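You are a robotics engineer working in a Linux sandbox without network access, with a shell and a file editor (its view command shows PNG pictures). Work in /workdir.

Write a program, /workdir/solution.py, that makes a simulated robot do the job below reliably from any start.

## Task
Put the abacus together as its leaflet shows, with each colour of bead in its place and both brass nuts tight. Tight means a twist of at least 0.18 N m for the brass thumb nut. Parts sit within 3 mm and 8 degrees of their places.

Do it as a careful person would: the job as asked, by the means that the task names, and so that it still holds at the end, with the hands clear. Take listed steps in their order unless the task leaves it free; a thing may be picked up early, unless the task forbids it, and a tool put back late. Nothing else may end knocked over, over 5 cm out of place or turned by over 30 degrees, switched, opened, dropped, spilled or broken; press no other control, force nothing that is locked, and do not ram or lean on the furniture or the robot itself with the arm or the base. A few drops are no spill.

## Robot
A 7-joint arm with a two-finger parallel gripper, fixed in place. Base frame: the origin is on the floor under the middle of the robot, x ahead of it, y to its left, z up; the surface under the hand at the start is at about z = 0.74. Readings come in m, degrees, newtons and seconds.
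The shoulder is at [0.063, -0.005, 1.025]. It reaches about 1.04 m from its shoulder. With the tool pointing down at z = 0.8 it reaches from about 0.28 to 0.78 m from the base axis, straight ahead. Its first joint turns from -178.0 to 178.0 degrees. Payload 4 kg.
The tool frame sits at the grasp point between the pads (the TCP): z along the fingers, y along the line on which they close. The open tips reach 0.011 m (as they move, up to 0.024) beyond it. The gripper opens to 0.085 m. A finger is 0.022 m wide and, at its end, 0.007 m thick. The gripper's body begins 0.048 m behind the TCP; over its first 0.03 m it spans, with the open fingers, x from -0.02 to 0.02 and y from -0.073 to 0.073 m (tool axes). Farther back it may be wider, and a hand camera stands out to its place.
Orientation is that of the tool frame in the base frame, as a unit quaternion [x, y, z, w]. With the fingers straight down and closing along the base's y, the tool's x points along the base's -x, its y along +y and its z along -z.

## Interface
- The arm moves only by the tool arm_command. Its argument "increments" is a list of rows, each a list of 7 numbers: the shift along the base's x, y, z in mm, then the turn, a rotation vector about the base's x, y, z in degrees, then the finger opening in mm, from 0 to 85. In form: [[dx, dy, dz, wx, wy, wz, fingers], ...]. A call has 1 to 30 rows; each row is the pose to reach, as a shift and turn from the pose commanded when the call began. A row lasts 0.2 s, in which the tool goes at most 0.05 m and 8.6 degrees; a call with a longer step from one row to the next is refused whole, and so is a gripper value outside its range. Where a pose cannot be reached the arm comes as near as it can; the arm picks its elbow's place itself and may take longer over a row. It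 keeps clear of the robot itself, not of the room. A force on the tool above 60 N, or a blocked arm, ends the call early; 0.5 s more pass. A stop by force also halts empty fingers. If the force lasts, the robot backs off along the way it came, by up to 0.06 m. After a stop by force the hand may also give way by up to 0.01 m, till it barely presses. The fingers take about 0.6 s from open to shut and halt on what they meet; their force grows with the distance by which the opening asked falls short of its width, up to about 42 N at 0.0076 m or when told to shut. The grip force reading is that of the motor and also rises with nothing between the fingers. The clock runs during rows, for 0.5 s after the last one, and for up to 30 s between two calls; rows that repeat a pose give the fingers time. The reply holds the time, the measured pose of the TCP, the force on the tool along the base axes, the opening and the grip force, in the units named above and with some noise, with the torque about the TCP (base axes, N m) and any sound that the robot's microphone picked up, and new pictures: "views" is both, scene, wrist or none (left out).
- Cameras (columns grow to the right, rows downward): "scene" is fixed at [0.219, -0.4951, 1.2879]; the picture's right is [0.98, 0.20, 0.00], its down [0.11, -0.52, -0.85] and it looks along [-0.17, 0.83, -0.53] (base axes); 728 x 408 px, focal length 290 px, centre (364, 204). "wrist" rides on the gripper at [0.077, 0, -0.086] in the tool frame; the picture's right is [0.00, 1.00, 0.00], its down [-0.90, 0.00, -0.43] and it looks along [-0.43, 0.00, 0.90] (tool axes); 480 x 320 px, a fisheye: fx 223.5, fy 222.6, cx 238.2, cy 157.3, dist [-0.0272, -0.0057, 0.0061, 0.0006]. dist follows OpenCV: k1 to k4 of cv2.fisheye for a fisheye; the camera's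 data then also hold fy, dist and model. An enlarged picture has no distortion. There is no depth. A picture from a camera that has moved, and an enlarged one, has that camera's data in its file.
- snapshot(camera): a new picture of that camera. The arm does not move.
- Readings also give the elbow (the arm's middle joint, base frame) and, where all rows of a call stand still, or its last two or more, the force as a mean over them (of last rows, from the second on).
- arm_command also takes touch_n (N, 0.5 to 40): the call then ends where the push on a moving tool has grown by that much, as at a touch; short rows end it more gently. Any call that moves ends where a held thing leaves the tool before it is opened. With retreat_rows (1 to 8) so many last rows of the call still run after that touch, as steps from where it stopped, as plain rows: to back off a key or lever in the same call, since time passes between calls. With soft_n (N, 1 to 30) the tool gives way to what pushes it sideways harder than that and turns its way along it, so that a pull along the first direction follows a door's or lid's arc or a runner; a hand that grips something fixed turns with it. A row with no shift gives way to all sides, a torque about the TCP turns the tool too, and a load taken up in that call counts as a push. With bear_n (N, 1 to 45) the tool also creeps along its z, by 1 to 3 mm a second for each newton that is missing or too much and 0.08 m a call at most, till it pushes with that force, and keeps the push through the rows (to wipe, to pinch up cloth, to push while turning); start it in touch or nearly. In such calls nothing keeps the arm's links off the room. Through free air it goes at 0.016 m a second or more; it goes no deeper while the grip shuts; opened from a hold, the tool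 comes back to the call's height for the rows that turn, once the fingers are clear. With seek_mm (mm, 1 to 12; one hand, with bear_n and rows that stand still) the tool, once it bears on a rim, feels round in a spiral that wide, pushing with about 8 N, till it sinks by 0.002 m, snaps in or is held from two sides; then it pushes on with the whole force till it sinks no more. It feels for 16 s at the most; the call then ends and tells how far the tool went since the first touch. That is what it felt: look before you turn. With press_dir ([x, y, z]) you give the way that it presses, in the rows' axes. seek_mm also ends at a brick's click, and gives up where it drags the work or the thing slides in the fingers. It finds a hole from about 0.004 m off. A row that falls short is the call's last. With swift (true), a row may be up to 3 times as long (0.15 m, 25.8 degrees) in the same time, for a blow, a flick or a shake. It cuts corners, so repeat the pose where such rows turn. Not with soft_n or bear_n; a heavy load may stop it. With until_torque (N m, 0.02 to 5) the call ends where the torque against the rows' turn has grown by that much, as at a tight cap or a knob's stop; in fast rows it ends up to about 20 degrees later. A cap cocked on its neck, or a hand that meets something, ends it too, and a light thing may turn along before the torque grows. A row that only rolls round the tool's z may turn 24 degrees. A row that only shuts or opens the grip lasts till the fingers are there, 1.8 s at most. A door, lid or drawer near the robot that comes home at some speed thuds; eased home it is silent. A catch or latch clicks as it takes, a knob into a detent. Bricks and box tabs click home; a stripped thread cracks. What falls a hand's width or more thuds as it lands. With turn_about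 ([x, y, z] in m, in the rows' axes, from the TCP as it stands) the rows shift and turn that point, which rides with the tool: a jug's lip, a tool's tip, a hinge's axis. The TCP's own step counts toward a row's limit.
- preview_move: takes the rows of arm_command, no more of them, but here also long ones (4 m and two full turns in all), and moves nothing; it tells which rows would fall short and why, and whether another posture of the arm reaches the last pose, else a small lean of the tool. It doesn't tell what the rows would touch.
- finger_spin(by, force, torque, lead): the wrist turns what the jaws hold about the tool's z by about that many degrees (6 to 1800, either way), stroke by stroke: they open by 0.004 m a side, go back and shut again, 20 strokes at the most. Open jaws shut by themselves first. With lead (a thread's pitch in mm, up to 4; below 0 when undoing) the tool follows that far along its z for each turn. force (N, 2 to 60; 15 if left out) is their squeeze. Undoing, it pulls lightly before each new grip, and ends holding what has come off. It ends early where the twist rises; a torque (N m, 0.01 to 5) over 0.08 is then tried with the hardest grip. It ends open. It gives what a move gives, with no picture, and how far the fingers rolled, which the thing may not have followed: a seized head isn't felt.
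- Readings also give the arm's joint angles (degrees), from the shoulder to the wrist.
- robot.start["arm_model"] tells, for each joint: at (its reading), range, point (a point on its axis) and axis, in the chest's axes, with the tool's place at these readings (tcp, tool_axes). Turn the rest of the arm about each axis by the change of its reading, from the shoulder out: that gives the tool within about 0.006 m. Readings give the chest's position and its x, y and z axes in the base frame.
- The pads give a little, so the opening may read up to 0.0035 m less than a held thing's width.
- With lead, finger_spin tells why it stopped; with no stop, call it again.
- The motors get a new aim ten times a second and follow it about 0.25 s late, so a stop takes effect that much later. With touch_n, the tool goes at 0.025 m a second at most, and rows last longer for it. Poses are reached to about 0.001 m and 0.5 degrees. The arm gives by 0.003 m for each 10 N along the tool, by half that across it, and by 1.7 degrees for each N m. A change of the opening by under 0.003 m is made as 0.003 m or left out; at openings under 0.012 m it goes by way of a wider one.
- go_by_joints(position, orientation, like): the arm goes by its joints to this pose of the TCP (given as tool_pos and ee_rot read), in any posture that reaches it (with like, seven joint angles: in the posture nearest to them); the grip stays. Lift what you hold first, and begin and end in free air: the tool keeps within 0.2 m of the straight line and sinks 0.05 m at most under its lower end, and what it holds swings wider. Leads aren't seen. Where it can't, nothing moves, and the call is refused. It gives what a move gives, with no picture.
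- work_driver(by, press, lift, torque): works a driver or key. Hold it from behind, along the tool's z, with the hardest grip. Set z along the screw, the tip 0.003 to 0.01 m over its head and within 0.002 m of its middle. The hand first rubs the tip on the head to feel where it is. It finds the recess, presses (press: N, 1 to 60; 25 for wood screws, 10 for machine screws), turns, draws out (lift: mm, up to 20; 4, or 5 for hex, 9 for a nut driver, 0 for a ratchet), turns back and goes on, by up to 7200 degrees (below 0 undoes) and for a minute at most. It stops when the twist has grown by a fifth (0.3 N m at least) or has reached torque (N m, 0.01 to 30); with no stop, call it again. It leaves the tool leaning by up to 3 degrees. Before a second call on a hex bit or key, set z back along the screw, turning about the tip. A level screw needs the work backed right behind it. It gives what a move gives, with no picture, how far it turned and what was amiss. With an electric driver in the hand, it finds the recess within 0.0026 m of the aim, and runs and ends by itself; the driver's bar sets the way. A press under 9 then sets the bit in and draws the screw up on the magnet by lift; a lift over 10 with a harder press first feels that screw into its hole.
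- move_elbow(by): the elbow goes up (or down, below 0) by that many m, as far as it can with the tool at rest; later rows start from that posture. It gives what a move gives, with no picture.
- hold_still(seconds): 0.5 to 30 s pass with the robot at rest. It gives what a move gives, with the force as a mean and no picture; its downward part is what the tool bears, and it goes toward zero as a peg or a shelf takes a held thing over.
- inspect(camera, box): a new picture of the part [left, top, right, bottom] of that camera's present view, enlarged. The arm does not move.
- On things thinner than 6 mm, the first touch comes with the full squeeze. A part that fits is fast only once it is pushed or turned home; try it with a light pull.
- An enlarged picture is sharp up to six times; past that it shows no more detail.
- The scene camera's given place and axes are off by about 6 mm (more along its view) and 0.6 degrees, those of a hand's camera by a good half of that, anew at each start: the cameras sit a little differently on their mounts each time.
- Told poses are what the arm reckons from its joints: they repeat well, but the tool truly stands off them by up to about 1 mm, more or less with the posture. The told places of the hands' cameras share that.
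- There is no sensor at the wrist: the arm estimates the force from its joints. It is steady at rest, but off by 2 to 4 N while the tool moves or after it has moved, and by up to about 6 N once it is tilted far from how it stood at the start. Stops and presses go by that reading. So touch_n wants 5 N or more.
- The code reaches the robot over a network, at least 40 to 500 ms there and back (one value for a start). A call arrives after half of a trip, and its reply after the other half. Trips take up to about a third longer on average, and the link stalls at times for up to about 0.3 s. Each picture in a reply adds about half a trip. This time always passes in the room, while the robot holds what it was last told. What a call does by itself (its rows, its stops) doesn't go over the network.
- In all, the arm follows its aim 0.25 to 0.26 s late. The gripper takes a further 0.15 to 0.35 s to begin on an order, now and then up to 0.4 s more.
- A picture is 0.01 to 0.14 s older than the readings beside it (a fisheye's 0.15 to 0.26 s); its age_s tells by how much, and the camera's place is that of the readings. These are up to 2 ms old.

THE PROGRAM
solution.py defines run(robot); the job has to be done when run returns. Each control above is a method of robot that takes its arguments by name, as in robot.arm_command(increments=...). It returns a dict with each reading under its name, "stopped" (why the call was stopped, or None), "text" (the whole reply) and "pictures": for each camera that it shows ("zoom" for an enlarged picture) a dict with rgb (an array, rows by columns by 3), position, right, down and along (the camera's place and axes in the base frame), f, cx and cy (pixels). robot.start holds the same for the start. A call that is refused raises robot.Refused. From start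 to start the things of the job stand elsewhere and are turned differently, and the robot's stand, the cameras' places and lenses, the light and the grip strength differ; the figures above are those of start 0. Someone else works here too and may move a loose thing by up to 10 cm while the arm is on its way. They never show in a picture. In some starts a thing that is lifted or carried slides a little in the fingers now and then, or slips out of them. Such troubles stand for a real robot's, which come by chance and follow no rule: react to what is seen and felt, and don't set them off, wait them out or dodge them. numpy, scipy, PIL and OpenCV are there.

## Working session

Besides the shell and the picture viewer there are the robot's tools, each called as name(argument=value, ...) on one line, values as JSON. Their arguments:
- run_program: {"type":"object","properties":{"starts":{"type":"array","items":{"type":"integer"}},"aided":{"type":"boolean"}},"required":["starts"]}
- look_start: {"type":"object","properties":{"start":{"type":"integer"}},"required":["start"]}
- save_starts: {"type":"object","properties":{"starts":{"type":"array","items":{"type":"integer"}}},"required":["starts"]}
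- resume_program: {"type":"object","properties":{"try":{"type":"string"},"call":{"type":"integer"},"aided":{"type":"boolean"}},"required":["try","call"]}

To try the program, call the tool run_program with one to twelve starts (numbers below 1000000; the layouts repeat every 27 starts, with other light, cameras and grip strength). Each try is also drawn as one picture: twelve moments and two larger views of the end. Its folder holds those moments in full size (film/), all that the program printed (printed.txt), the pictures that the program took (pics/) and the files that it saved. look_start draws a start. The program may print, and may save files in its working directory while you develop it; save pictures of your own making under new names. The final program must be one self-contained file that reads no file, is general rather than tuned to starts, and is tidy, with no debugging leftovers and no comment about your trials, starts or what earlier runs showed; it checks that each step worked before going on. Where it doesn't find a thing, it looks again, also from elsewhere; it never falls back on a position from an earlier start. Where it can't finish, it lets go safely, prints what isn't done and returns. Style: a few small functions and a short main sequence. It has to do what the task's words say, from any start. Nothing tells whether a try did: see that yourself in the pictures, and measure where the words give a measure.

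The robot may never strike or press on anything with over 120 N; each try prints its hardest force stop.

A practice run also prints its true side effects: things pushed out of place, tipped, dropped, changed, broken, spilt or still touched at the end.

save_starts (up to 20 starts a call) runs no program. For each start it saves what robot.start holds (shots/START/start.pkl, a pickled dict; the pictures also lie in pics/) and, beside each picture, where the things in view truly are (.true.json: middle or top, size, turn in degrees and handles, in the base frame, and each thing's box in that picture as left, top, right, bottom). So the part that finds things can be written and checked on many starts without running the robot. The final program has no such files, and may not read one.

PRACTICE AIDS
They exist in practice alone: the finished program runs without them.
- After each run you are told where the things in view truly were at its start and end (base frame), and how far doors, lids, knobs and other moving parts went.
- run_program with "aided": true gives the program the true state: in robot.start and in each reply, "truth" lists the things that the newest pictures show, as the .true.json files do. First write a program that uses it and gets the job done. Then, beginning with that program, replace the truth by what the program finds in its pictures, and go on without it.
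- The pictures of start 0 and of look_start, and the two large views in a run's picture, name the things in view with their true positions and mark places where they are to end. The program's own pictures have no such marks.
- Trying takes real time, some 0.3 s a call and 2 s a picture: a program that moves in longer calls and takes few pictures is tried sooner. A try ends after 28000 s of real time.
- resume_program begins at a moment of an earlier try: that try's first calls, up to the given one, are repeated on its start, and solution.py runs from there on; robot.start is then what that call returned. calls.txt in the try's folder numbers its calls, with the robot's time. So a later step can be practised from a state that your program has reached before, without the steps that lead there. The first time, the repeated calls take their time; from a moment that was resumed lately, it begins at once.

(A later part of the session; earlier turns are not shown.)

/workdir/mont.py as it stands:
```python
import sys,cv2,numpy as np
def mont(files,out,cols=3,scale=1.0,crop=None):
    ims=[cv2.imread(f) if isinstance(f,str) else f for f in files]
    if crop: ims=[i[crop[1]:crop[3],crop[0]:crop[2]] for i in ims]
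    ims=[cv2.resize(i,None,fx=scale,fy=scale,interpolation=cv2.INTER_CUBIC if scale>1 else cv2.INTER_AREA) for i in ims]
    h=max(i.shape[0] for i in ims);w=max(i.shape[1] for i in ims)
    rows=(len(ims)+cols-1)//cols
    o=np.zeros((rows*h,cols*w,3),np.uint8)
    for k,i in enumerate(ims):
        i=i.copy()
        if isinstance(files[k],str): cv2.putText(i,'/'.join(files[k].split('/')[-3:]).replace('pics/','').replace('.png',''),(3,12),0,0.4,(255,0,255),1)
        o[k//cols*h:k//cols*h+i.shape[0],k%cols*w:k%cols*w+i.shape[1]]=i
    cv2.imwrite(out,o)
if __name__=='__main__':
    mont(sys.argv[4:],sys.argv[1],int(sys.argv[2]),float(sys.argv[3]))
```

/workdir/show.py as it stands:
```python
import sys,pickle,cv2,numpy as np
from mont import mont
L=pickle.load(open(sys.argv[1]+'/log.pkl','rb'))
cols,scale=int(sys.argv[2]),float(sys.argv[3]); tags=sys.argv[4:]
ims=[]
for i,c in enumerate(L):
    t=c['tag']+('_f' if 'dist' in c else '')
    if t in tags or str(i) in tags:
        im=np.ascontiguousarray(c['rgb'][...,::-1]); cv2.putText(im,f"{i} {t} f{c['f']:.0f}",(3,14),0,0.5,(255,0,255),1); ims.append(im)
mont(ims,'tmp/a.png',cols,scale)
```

View /workdir/tmp/a.png

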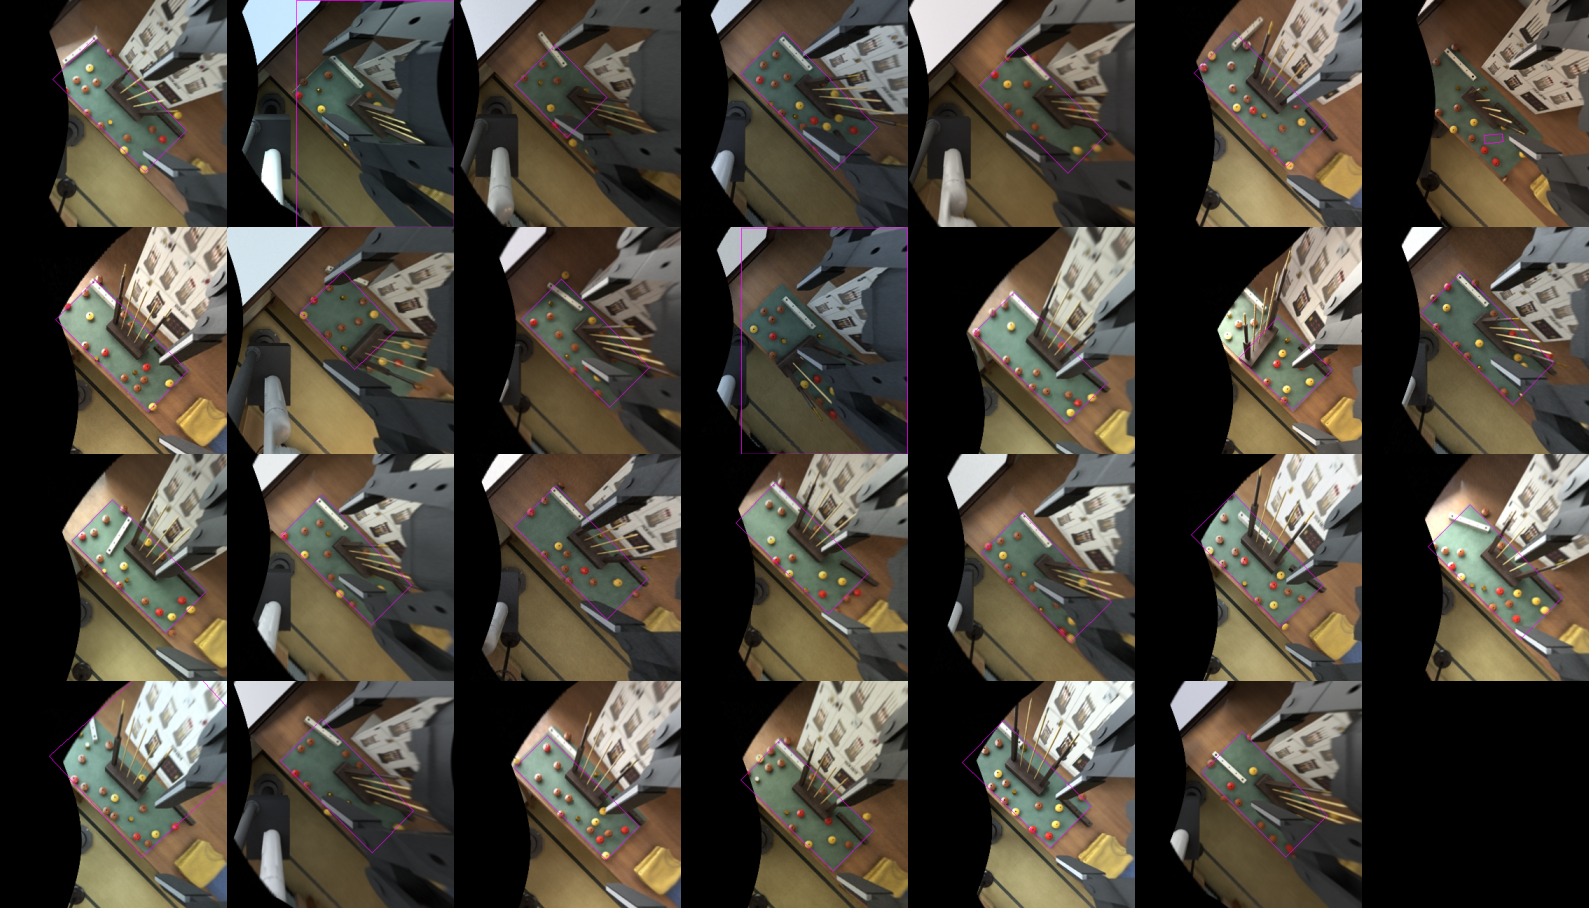

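```bash
mkdir -p /workdir/src && cd /workdir && cat > dev/survey_probe.py <<'E'
import cv2, pickle
import numpy as np
from numpy.linalg import inv, norm
from scipy.spatial.transform import Rotation
SHOULDER = np.array([60.0, 0.0, 1025.0])
def pose(at=(0, 0, 0), turn=(0, 0, 0)):
    m = np.eye(4)
    m[:3, :3] = Rotation.from_rotvec(turn, degrees=True).as_matrix()
    m[:3, 3] = at
    return m
def turn_of(m):
    return Rotation.from_matrix(m[:3, :3]).as_rotvec(degrees=True)
DOWN = pose(turn=(180, 0, 0))
def from_polar(azimuth, radius, z, lean=0, cant=0, roll=0):
    return (pose((*SHOULDER[:2], 0), (0, 0, azimuth)) @ pose((radius, 0, z), (cant, -lean, 0)) @ pose(turn=(0, 0, roll)) @ DOWN)
def to_polar(m):
    x, y = m[:2, 3] - SHOULDER[:2]
    azimuth = np.degrees(np.arctan2(y, x))
    m0 = pose(turn=(0, 0, -azimuth)) @ m
    axis = m0[:3, 2]
    lean, cant = axis[:2] / max(norm(axis[:2]), 1e-9) * np.degrees(np.arctan2(norm(axis[:2]), -axis[2]))
    upright = pose(turn=(-cant, lean, 0)) @ m0
    return np.array([azimuth, np.hypot(x, y), m[2, 3], lean, cant, np.degrees(np.arctan2(upright[1, 0], upright[0, 0]))])
class Arm:
    def __init__(s, robot):
        s.robot = robot; s.fingers = 85; s.note(robot.start)
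    def note(s, r):
        s.last = r; s.tool = pose(np.array(r['tool_pos']) * 1000, Rotation.from_quat(r['ee_rot']).as_rotvec(degrees=True)); return r
    def go(s, target, step=35):
        a, b = to_polar(s.tool), to_polar(target)
        n = int(max(1, norm(target[:3,3]-s.tool[:3,3])/step, (abs(b[0]-a[0]+b[5]-a[5])+norm((b-a)[3:5]))/7)) + 1
        path = [from_polar(*(a + (b - a) * t)) for t in np.linspace(0, 1, n + 1)[1:]] + [target]
        for i in range(0, len(path), 30):
            rows = [[*(m[:3, 3] - s.tool[:3, 3]), *turn_of(m @ inv(s.tool)), s.fingers] for m in path[i:i + 30]]
            s.note(s.robot.arm_command(increments=np.array(rows).tolist()))
        e = norm(target[:3,3]-s.tool[:3,3])
        if e > 2 or s.last['stopped']: print('short', e, s.last['stopped'])
def run(robot):
    arm = Arm(robot); log = []
    up = 1110 - arm.tool[2, 3]
    arm.note(robot.arm_command(increments=[[0, 0, up * k / 4, 0, 0, 0, 85] for k in range(1, 5)]))
    az = float(np.clip(to_polar(arm.tool)[0], 0, 84))
    m = from_polar(az, 400, 1110, 14)
    arm.note(robot.go_by_joints(position=list(m[:3, 3] / 1000), orientation=list(Rotation.from_matrix(m[:3, :3]).as_quat()), like=[az, 15, 0, 80, 0, 70, 0]))
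    q0 = arm.last['joint angles']
    for az, r, lean in [(0,400,14),(28,400,14),(56,400,14),(84,400,14),(70,540,28),(48,540,28),(26,540,28),(4,540,28)]:
        arm.go(from_polar(az, r, 1110, lean))
        c = dict(robot.inspect(camera='wrist', box=[133, 0, 343, 210])['pictures']['zoom']); c['tool'] = arm.tool; c['tag']='s'; log.append(c)
    print(q0, arm.last['joint angles'])
    pickle.dump(log, open('log.pkl', 'wb'))
E
cp dev/survey_probe.py solution.py
```

```text
(no output)
```

run_program(starts=[1,6])

```text
start 1: the program ran to its end; ended at 25 s after 18 calls; force stops 0; side effects: none; picture: runs/009_start1/film.png
truly, at the start (base frame, m): abacus frame middle [0.585, 0.251, 0.854], turned -45.0 degrees; brown bead middle [0.371, 0.187, 0.759], turned 126.0 degrees; yellow bead middle [0.759, -0.079, 0.759], turned -129.0 degrees; brown bead middle [0.561, 0.027, 0.759], turned -49.0 degrees; brown bead middle [0.494, 0.169, 0.759], turned 149.0 degrees; yellow bead middle [0.328, 0.283, 0.759], turned 168.0 degrees; brown bead middle [0.666, 0.064, 0.759], turned -40.0 degrees; brown bead middle [0.367, 0.471, 0.759], turned 173.0 degrees; yellow bead middle [0.708, 0.262, 0.759], turned 43.0 degrees; brown bead middle [0.817, -0.045, 0.759], turned 84.0 degrees; brown bead middle [0.231, 0.432, 0.759], turned -3.0 degrees; yellow bead middle [0.637, 0.303, 0.759], turned 156.0 degrees; brown bead middle [0.597, 0.362, 0.759], turned -106.0 degrees; red bead middle [0.709, -0.121, 0.759], turned -107.0 degrees; red bead middle [0.204, 0.358, 0.759], turned 161.0 degrees; red bead middle [0.772, 0.064, 0.759], turned -67.0 degrees
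truly, at the end (base frame, m): abacus frame middle [0.585, 0.251, 0.854], turned -45.0 degrees; brown bead middle [0.371, 0.187, 0.759], turned 126.0 degrees; yellow bead middle [0.759, -0.079, 0.759], turned -129.0 degrees; brown bead middle [0.561, 0.027, 0.759], turned -49.0 degrees; brown bead middle [0.494, 0.169, 0.759], turned 149.0 degrees; yellow bead middle [0.328, 0.283, 0.759], turned 168.0 degrees; brown bead middle [0.666, 0.064, 0.759], turned -40.0 degrees; brown bead middle [0.367, 0.471, 0.759], turned 173.0 degrees; yellow bead middle [0.708, 0.262, 0.759], turned 43.0 degrees; brown bead middle [0.817, -0.045, 0.759], turned 84.0 degrees; brown bead middle [0.231, 0.432, 0.759], turned -3.0 degrees; yellow bead middle [0.637, 0.303, 0.759], turned 156.0 degrees; brown bead middle [0.597, 0.362, 0.759], turned -106.0 degrees; red bead middle [0.709, -0.121, 0.759], turned -107.0 degrees; red bead middle [0.204, 0.358, 0.759], turned 161.0 degrees; red bead middle [0.772, 0.064, 0.759], turned -67.0 degrees
[73.3, 1.9, -4.1, 94.4, 0.3, 69.8, 0.1] [21.5, 12.0, 22.3, 88.4, -7.4, 53.0, 6.2]

start 6: the program ran to its end; ended at 27 s after 18 calls; force stops 0; side effects: none; picture: runs/009_start6/film.png
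truly, at the start (base frame, m): abacus frame middle [0.479, 0.286, 0.854], turned -45.0 degrees; brown bead middle [0.233, 0.256, 0.759], turned 171.0 degrees; yellow bead middle [0.435, 0.2, 0.759], turned 131.0 degrees; brown bead middle [0.615, -0.131, 0.754], turned 75.0 degrees; brown bead middle [0.342, 0.281, 0.759], turned 89.0 degrees; yellow bead middle [0.319, 0.16, 0.759], turned -80.0 degrees; brown bead middle [0.423, 0.107, 0.759], turned -41.0 degrees; brown bead middle [0.224, 0.542, 0.759], turned 132.0 degrees; yellow bead middle [0.606, 0.179, 0.759], turned -4.0 degrees; brown bead middle [0.776, 0.076, 0.759], turned -141.0 degrees; brown bead middle [0.156, 0.49, 0.759], turned 42.0 degrees; yellow bead middle [0.712, 0.022, 0.759], turned 128.0 degrees; brown bead middle [0.329, 0.626, 0.759], turned -100.0 degrees; red bead middle [0.558, -0.025, 0.759], turned -84.0 degrees; red bead middle [0.077, 0.411, 0.759], turned -131.0 degrees; red bead middle [0.495, 0.042, 0.759], turned 44.0 degrees
truly, at the end (base frame, m): abacus frame middle [0.479, 0.286, 0.854], turned -45.0 degrees; brown bead middle [0.233, 0.256, 0.759], turned 171.0 degrees; yellow bead middle [0.435, 0.2, 0.759], turned 131.0 degrees; brown bead middle [0.615, -0.131, 0.754], turned 75.0 degrees; brown bead middle [0.342, 0.281, 0.759], turned 89.0 degrees; yellow bead middle [0.319, 0.16, 0.759], turned -80.0 degrees; brown bead middle [0.423, 0.107, 0.759], turned -41.0 degrees; brown bead middle [0.224, 0.542, 0.759], turned 132.0 degrees; yellow bead middle [0.606, 0.179, 0.759], turned -4.0 degrees; brown bead middle [0.776, 0.076, 0.759], turned -141.0 degrees; brown bead middle [0.156, 0.49, 0.759], turned 42.0 degrees; yellow bead middle [0.712, 0.022,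 0.759], turned 128.0 degrees; brown bead middle [0.329, 0.626, 0.759], turned -100.0 degrees; red bead middle [0.558, -0.025, 0.759], turned -84.0 degrees; red bead middle [0.077, 0.411, 0.759], turned -131.0 degrees; red bead middle [0.495, 0.042, 0.759], turned 44.0 degrees
[33.4, 2.1, -8.2, 94.3, 0.2, 69.8, 0.2] [4.9, 11.9, 1.6, 87.8, -1.1, 52.8, 1.4]
```

```bash
cd /workdir && python3 show.py runs/009_start1 4 0.8 s && cp tmp/a.png tmp/b.png && python3 show.py runs/009_start6 4 0.8 s && python3 mont.py tmp/a.png 1 1 tmp/b.png tmp/a.png; ls runs/009_start1
```

```text
calls.txt
film
film.png
log.pkl
pics
printed.txt
solution.py
```

View /workdir/tmp/a.png

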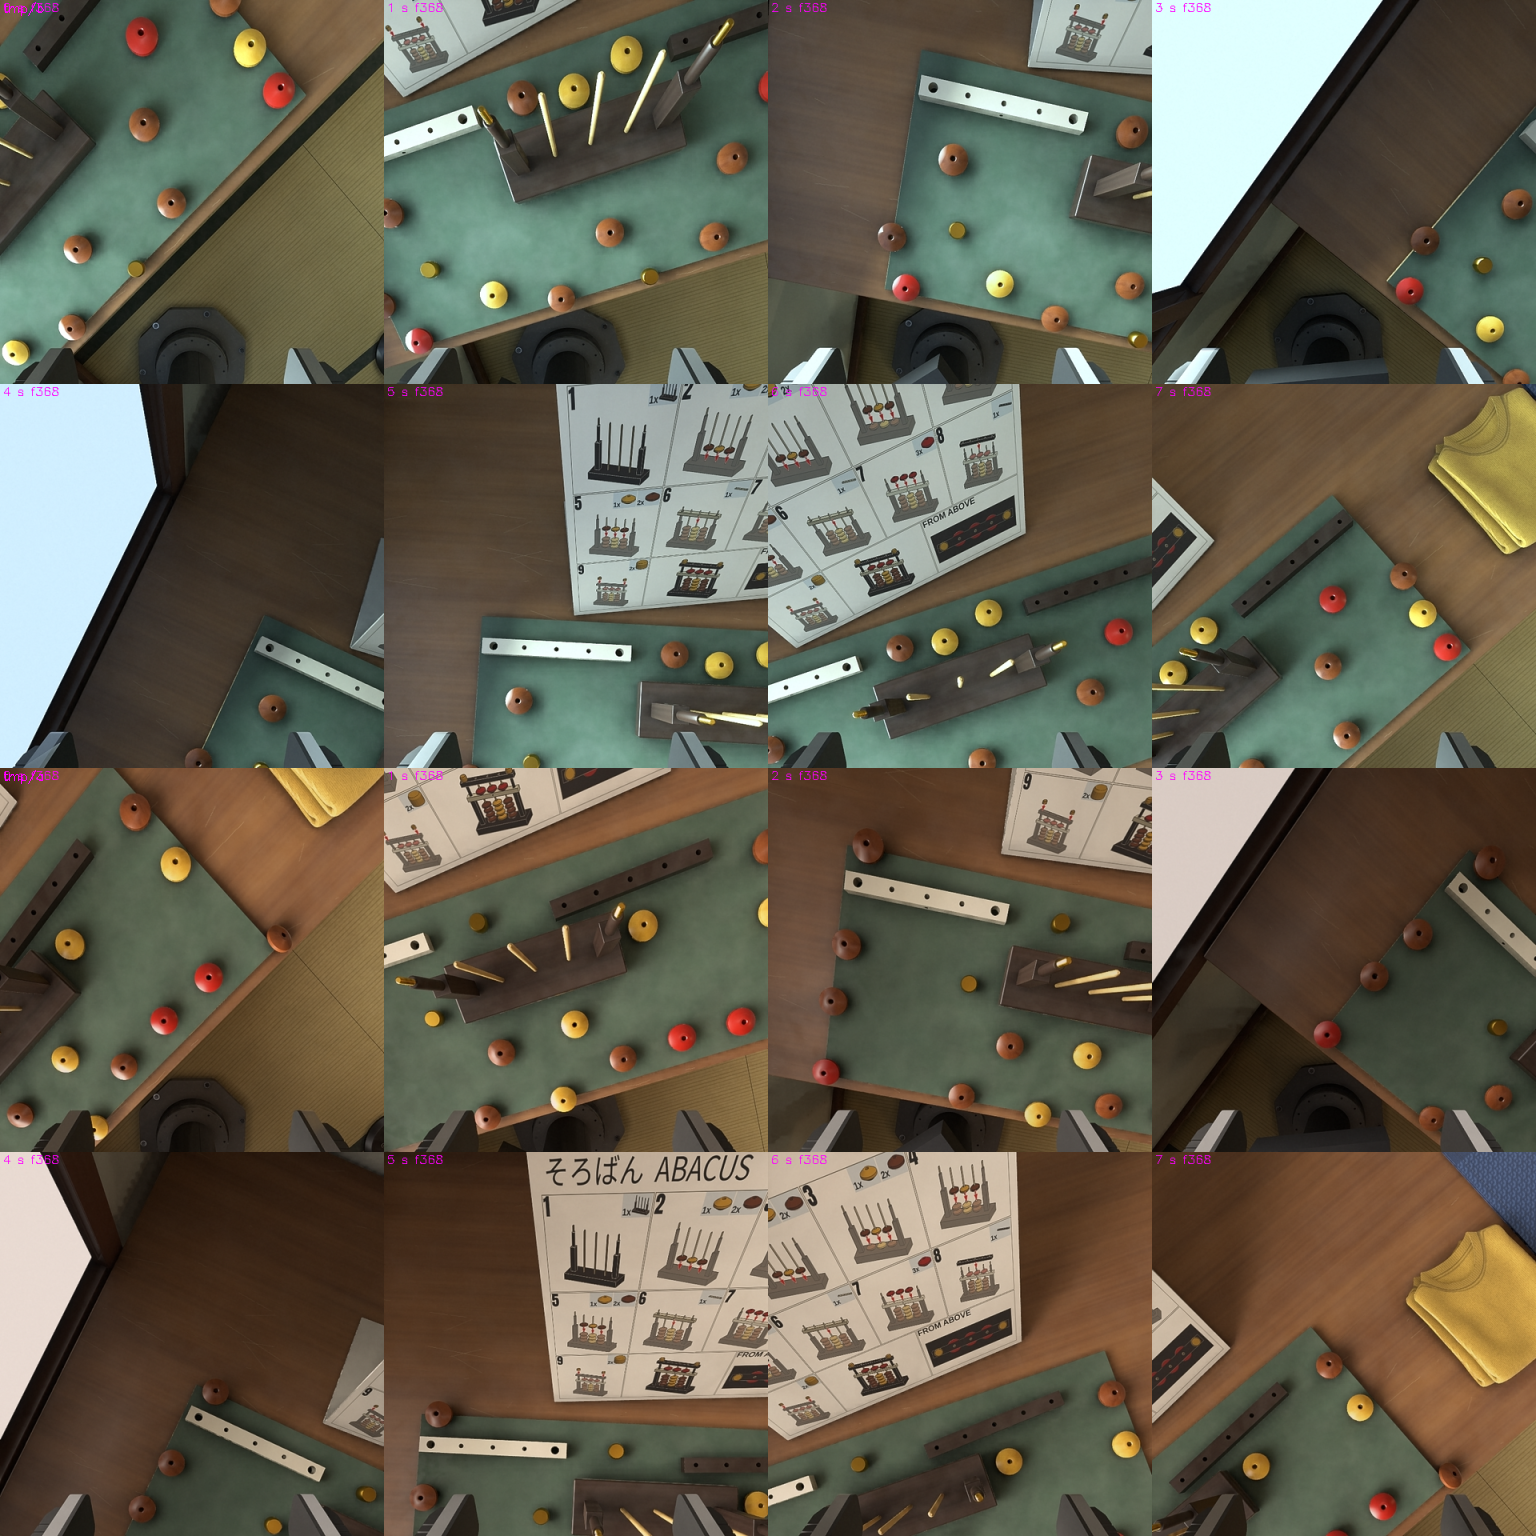

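```bash
cd /workdir && cat > dev/t2.py <<'E'
import pickle,numpy as np,cv2
def ray(c,u,v):
    d=np.array([c['right'],c['down'],c['along']]).T@[(u-c['cx'])/c['f'],(v-c['cy'])/c['f'],1]; return np.array(c['position'])*1000,d
def P(c):
    R=np.array([c['right'],c['down'],c['along']]); K=np.array([[c['f'],0,c['cx']],[0,c['f'],c['cy']],[0,0,1]]); return K@np.c_[R,-R@c['position']*1000]
for s in (1,6):
    L=pickle.load(open(f'/workdir/runs/009_start{s}/log.pkl','rb')); a,b=L[5],L[6]
    S=cv2.SIFT_create(); k1,d1=S.detectAndCompute(a['rgb'],None); k2,d2=S.detectAndCompute(b['rgb'],None)
    m=[x for x,y in cv2.BFMatcher().knnMatch(d1,d2,2) if x.distance<.7*y.distance]
    p1=np.array([k1[x.queryIdx].pt for x in m]);p2=np.array([k2[x.trainIdx].pt for x in m])
    X=cv2.triangulatePoints(P(a),P(b),p1.T,p2.T); X=(X/X[3]); e=P(a)@X; e=np.linalg.norm((e[:2]/e[2]).T-p1,axis=1); X=X[:3].T[(e<2)&(p1[:,1]<280)]
    for it in range(5):
        c=X.mean(0); n=np.linalg.svd(X-c)[2][2]; d=abs((X-c)@n); X=X[d<max(3,np.percentile(d,85))]
    n*=np.sign(n[2]); print(s,len(X),c.round(),n.round(3),'lean from vertical',np.degrees(np.arcsin(n[2])),'yaw',np.degrees(np.arctan2(-n[1],-n[0])),X[:,2].max())
    d=pickle.load(open(f'/workdir/shots/{s}/start.pkl','rb'))['pictures']['scene']
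    ex=np.cross([0,0,1],n); ex/=np.linalg.norm(ex); ey=np.cross(n,ex); o=c+ey*(740-c[2])/ey[2]
    U,V=np.meshgrid(np.arange(-400,400,2),np.arange(500,-100,-2)); W=o+U[...,None]*ex+V[...,None]*ey
    out=[]
    for cam in (d,a,b):
        q=np.dstack([W,U*0+1])@P(cam).T; uv=(q[...,:2]/q[...,2:]).astype(np.float32); out.append(cv2.remap(cam['rgb'],uv[...,0],uv[...,1],1)[...,::-1])
    cv2.imwrite(f'/workdir/tmp/l{s}.png',np.hstack(out))
E
OMP_NUM_THREADS=1 python3 dev/t2.py && python3 mont.py tmp/a.png 1 1 tmp/l1.png tmp/l6.png
```

```text
1 14 [702. 489. 897.] [-0.511 -0.698  0.502] lean from vertical 30.136146090770403 yaw 53.791668544758934 971.0883921029467
6 6 [689. 434. 864.] [-0.555 -0.654  0.514] lean from vertical 30.93445438311369 yaw 49.69048616208087 893.2187581903426
```

View /workdir/tmp/a.png

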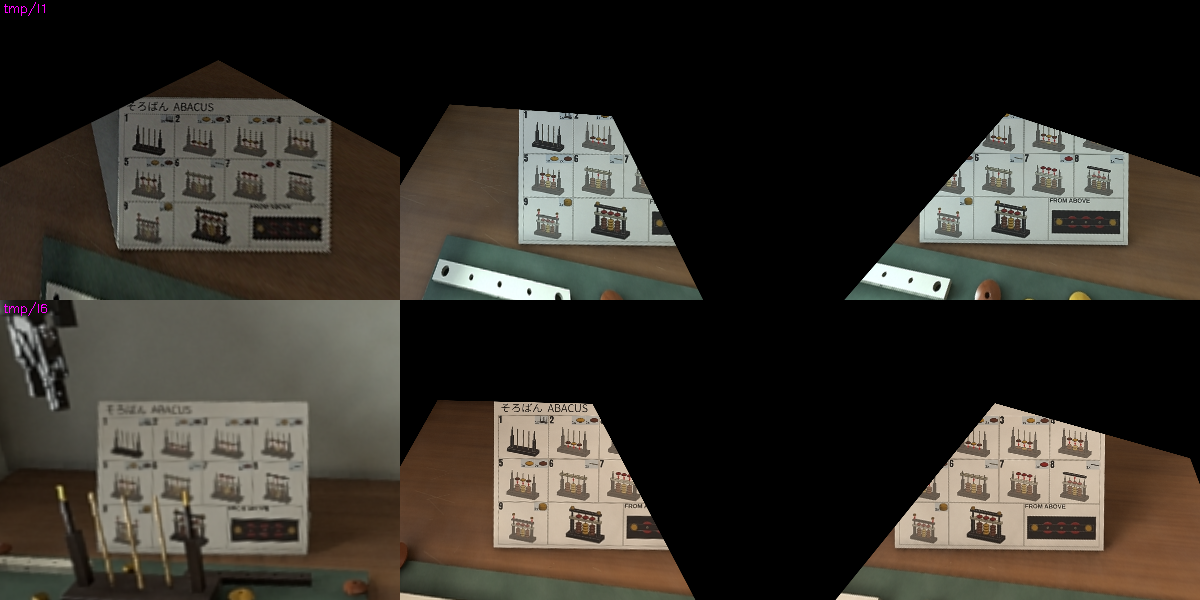

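```bash
cd /workdir && python3 - <<'E'
s=open('dev/survey_probe.py').read()
s=s[:s.index("    q0 = arm")]+'''
    eye=np.array(robot.start['pictures']['scene']['position'])*1000
    at=np.array([480.,-200,1170]); d=eye-at; h=np.degrees(np.arctan2(d[1],d[0]))
    for turn,w in ((0,52),(0,36),(90,52),(180,52),(135,52),(270,52)):
        arm.fingers=w
        m=pose(at,(0,0,h+turn))@DOWN
        arm.go(m); arm.go(m)
        c=robot.start['pictures']['scene']; q=np.array([c['right'],c['down'],c['along']])@(at+[0,0,100]-eye); u,v=q[:2]/q[2]*c['f']+[c['cx'],c['cy']]; r=c['f']*170/q[2]
        print(u,v,r)
        c=dict(robot.inspect(camera='scene',box=[int(max(0,u-r)),int(max(0,v-r)),int(min(728,u+r)),int(min(408,v+r))])['pictures']['zoom']); c['tool']=arm.tool; c['tag']='h'; c['w']=w; log.append(c)
    pickle.dump(log, open('log.pkl', 'wb'))
'''
s=s.replace('[480.,-200,1170]','[400.,-60,1080]')
open('solution.py','w').write(s)
E
```

```text
(no output)
```

run_program(starts=[0])

```text
start 0: the program ran to its end; ended at 43 s after 20 calls; force stops 0; side effects: none; picture: runs/010_start0/film.png
truly, at the start (base frame, m): abacus frame middle [0.514, 0.322, 0.854], turned -45.0 degrees; brown bead middle [0.289, 0.384, 0.759], turned 99.0 degrees; yellow bead middle [0.619, -0.063, 0.759], turned -48.0 degrees; brown bead middle [0.525, 0.111, 0.759], turned 64.0 degrees; brown bead middle [0.351, 0.423, 0.759], turned -131.0 degrees; yellow bead middle [0.312, 0.502, 0.759], turned 87.0 degrees; brown bead middle [0.377, 0.18, 0.759], turned 121.0 degrees; brown bead middle [0.3, 0.252, 0.759], turned -35.0 degrees; yellow bead middle [0.507, 0.045, 0.759], turned 18.0 degrees; brown bead middle [0.667, 0.161, 0.759], turned 153.0 degrees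; brown bead middle [0.24, 0.435, 0.759], turned -21.0 degrees; yellow bead middle [0.818, 0.24, 0.75], turned 79.0 degrees; brown bead middle [0.43, 0.595, 0.759], turned -37.0 degrees; red bead middle [0.684, 0.036, 0.759], turned 119.0 degrees; red bead middle [0.174, 0.375, 0.759], turned 81.0 degrees; red bead middle [0.724, 0.105, 0.759], turned -62.0 degrees
truly, at the end (base frame, m): abacus frame middle [0.514, 0.322, 0.854], turned -45.0 degrees; brown bead middle [0.289, 0.384, 0.759], turned 99.0 degrees; yellow bead middle [0.619, -0.063, 0.759], turned -48.0 degrees; brown bead middle [0.525, 0.111, 0.759], turned 64.0 degrees; brown bead middle [0.351, 0.423, 0.759], turned -131.0 degrees; yellow bead middle [0.312, 0.502, 0.759], turned 87.0 degrees; brown bead middle [0.377, 0.18, 0.759], turned 121.0 degrees; brown bead middle [0.3, 0.252, 0.759], turned -35.0 degrees; yellow bead middle [0.507, 0.045, 0.759], turned 18.0 degrees; brown bead middle [0.667, 0.161, 0.759], turned 153.0 degrees; brown bead middle [0.24, 0.435, 0.759], turned -21.0 degrees; yellow bead middle [0.818, 0.24, 0.75], turned 79.0 degrees; brown bead middle [0.43, 0.595, 0.759], turned -37.0 degrees; red bead middle [0.684, 0.036, 0.759], turned 119.0 degrees; red bead middle [0.174, 0.375, 0.759], turned 81.0 degrees; red bead middle [0.724, 0.105, 0.759], turned -62.0 degrees
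561.3085638682131 117.86597968880318 127.14676505906486
561.3085638682131 117.86597968880318 127.14676505906486
561.3085638682131 117.86597968880318 127.14676505906486
561.3085638682131 117.86597968880318 127.14676505906486
561.3085638682131 117.86597968880318 127.14676505906486
561.3085638682131 117.86597968880318 127.14676505906486
```

```bash
cd /workdir && cat > dev/t3.py <<'E'
import pickle,numpy as np,cv2,sys
sys.path.insert(0,'/workdir')
from mont import mont
L=pickle.load(open('/workdir/runs/010_start0/log.pkl','rb'))
def P(c):
    R=np.array([c['right'],c['down'],c['along']]); K=np.array([[c['f'],0,c['cx']],[0,c['f'],c['cy']],[0,0,1]]); return K@np.c_[R,-R@c['position']*1000]
out=[]
for i,ax,off in ((0,1,0),(2,0,0),(3,1,0),(1,1,0),(5,0,0),(0,1,80)):
    c=L[i]; U,V=np.meshgrid(np.arange(-130,130,.5),np.arange(-240,40,.5)); W=np.zeros(U.shape+(4,)); W[...,ax]=U; W[...,1-ax]=off; W[...,2]=V; W[...,3]=1
    q=W@(P(c)@c['tool']).T; uv=(q[...,:2]/q[...,2:]).astype(np.float32); im=cv2.remap(c['rgb'],uv[...,0],uv[...,1],2)[...,::-1]; im=np.ascontiguousarray((255*(im/255)**.55).astype(np.uint8))
    for u in range(-120,130,20):
        for v in range(-220,40,20): cv2.circle(im,((u+130)*2,(v+240)*2),1,(0,0,255) if u*v==0 else (255,0,255),-1)
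        cv2.putText(im,str(u),((u+130)*2-12,555),0,.35,(0,255,255))
    for v in range(-220,40,20): cv2.putText(im,str(v),(0,(v+240)*2-3),0,.35,(0,255,255))
    out.append(im)
mont(out,'/workdir/tmp/a.png',3,1)
E
OMP_NUM_THREADS=1 python3 dev/t3.py
```

```text
(no output)
```

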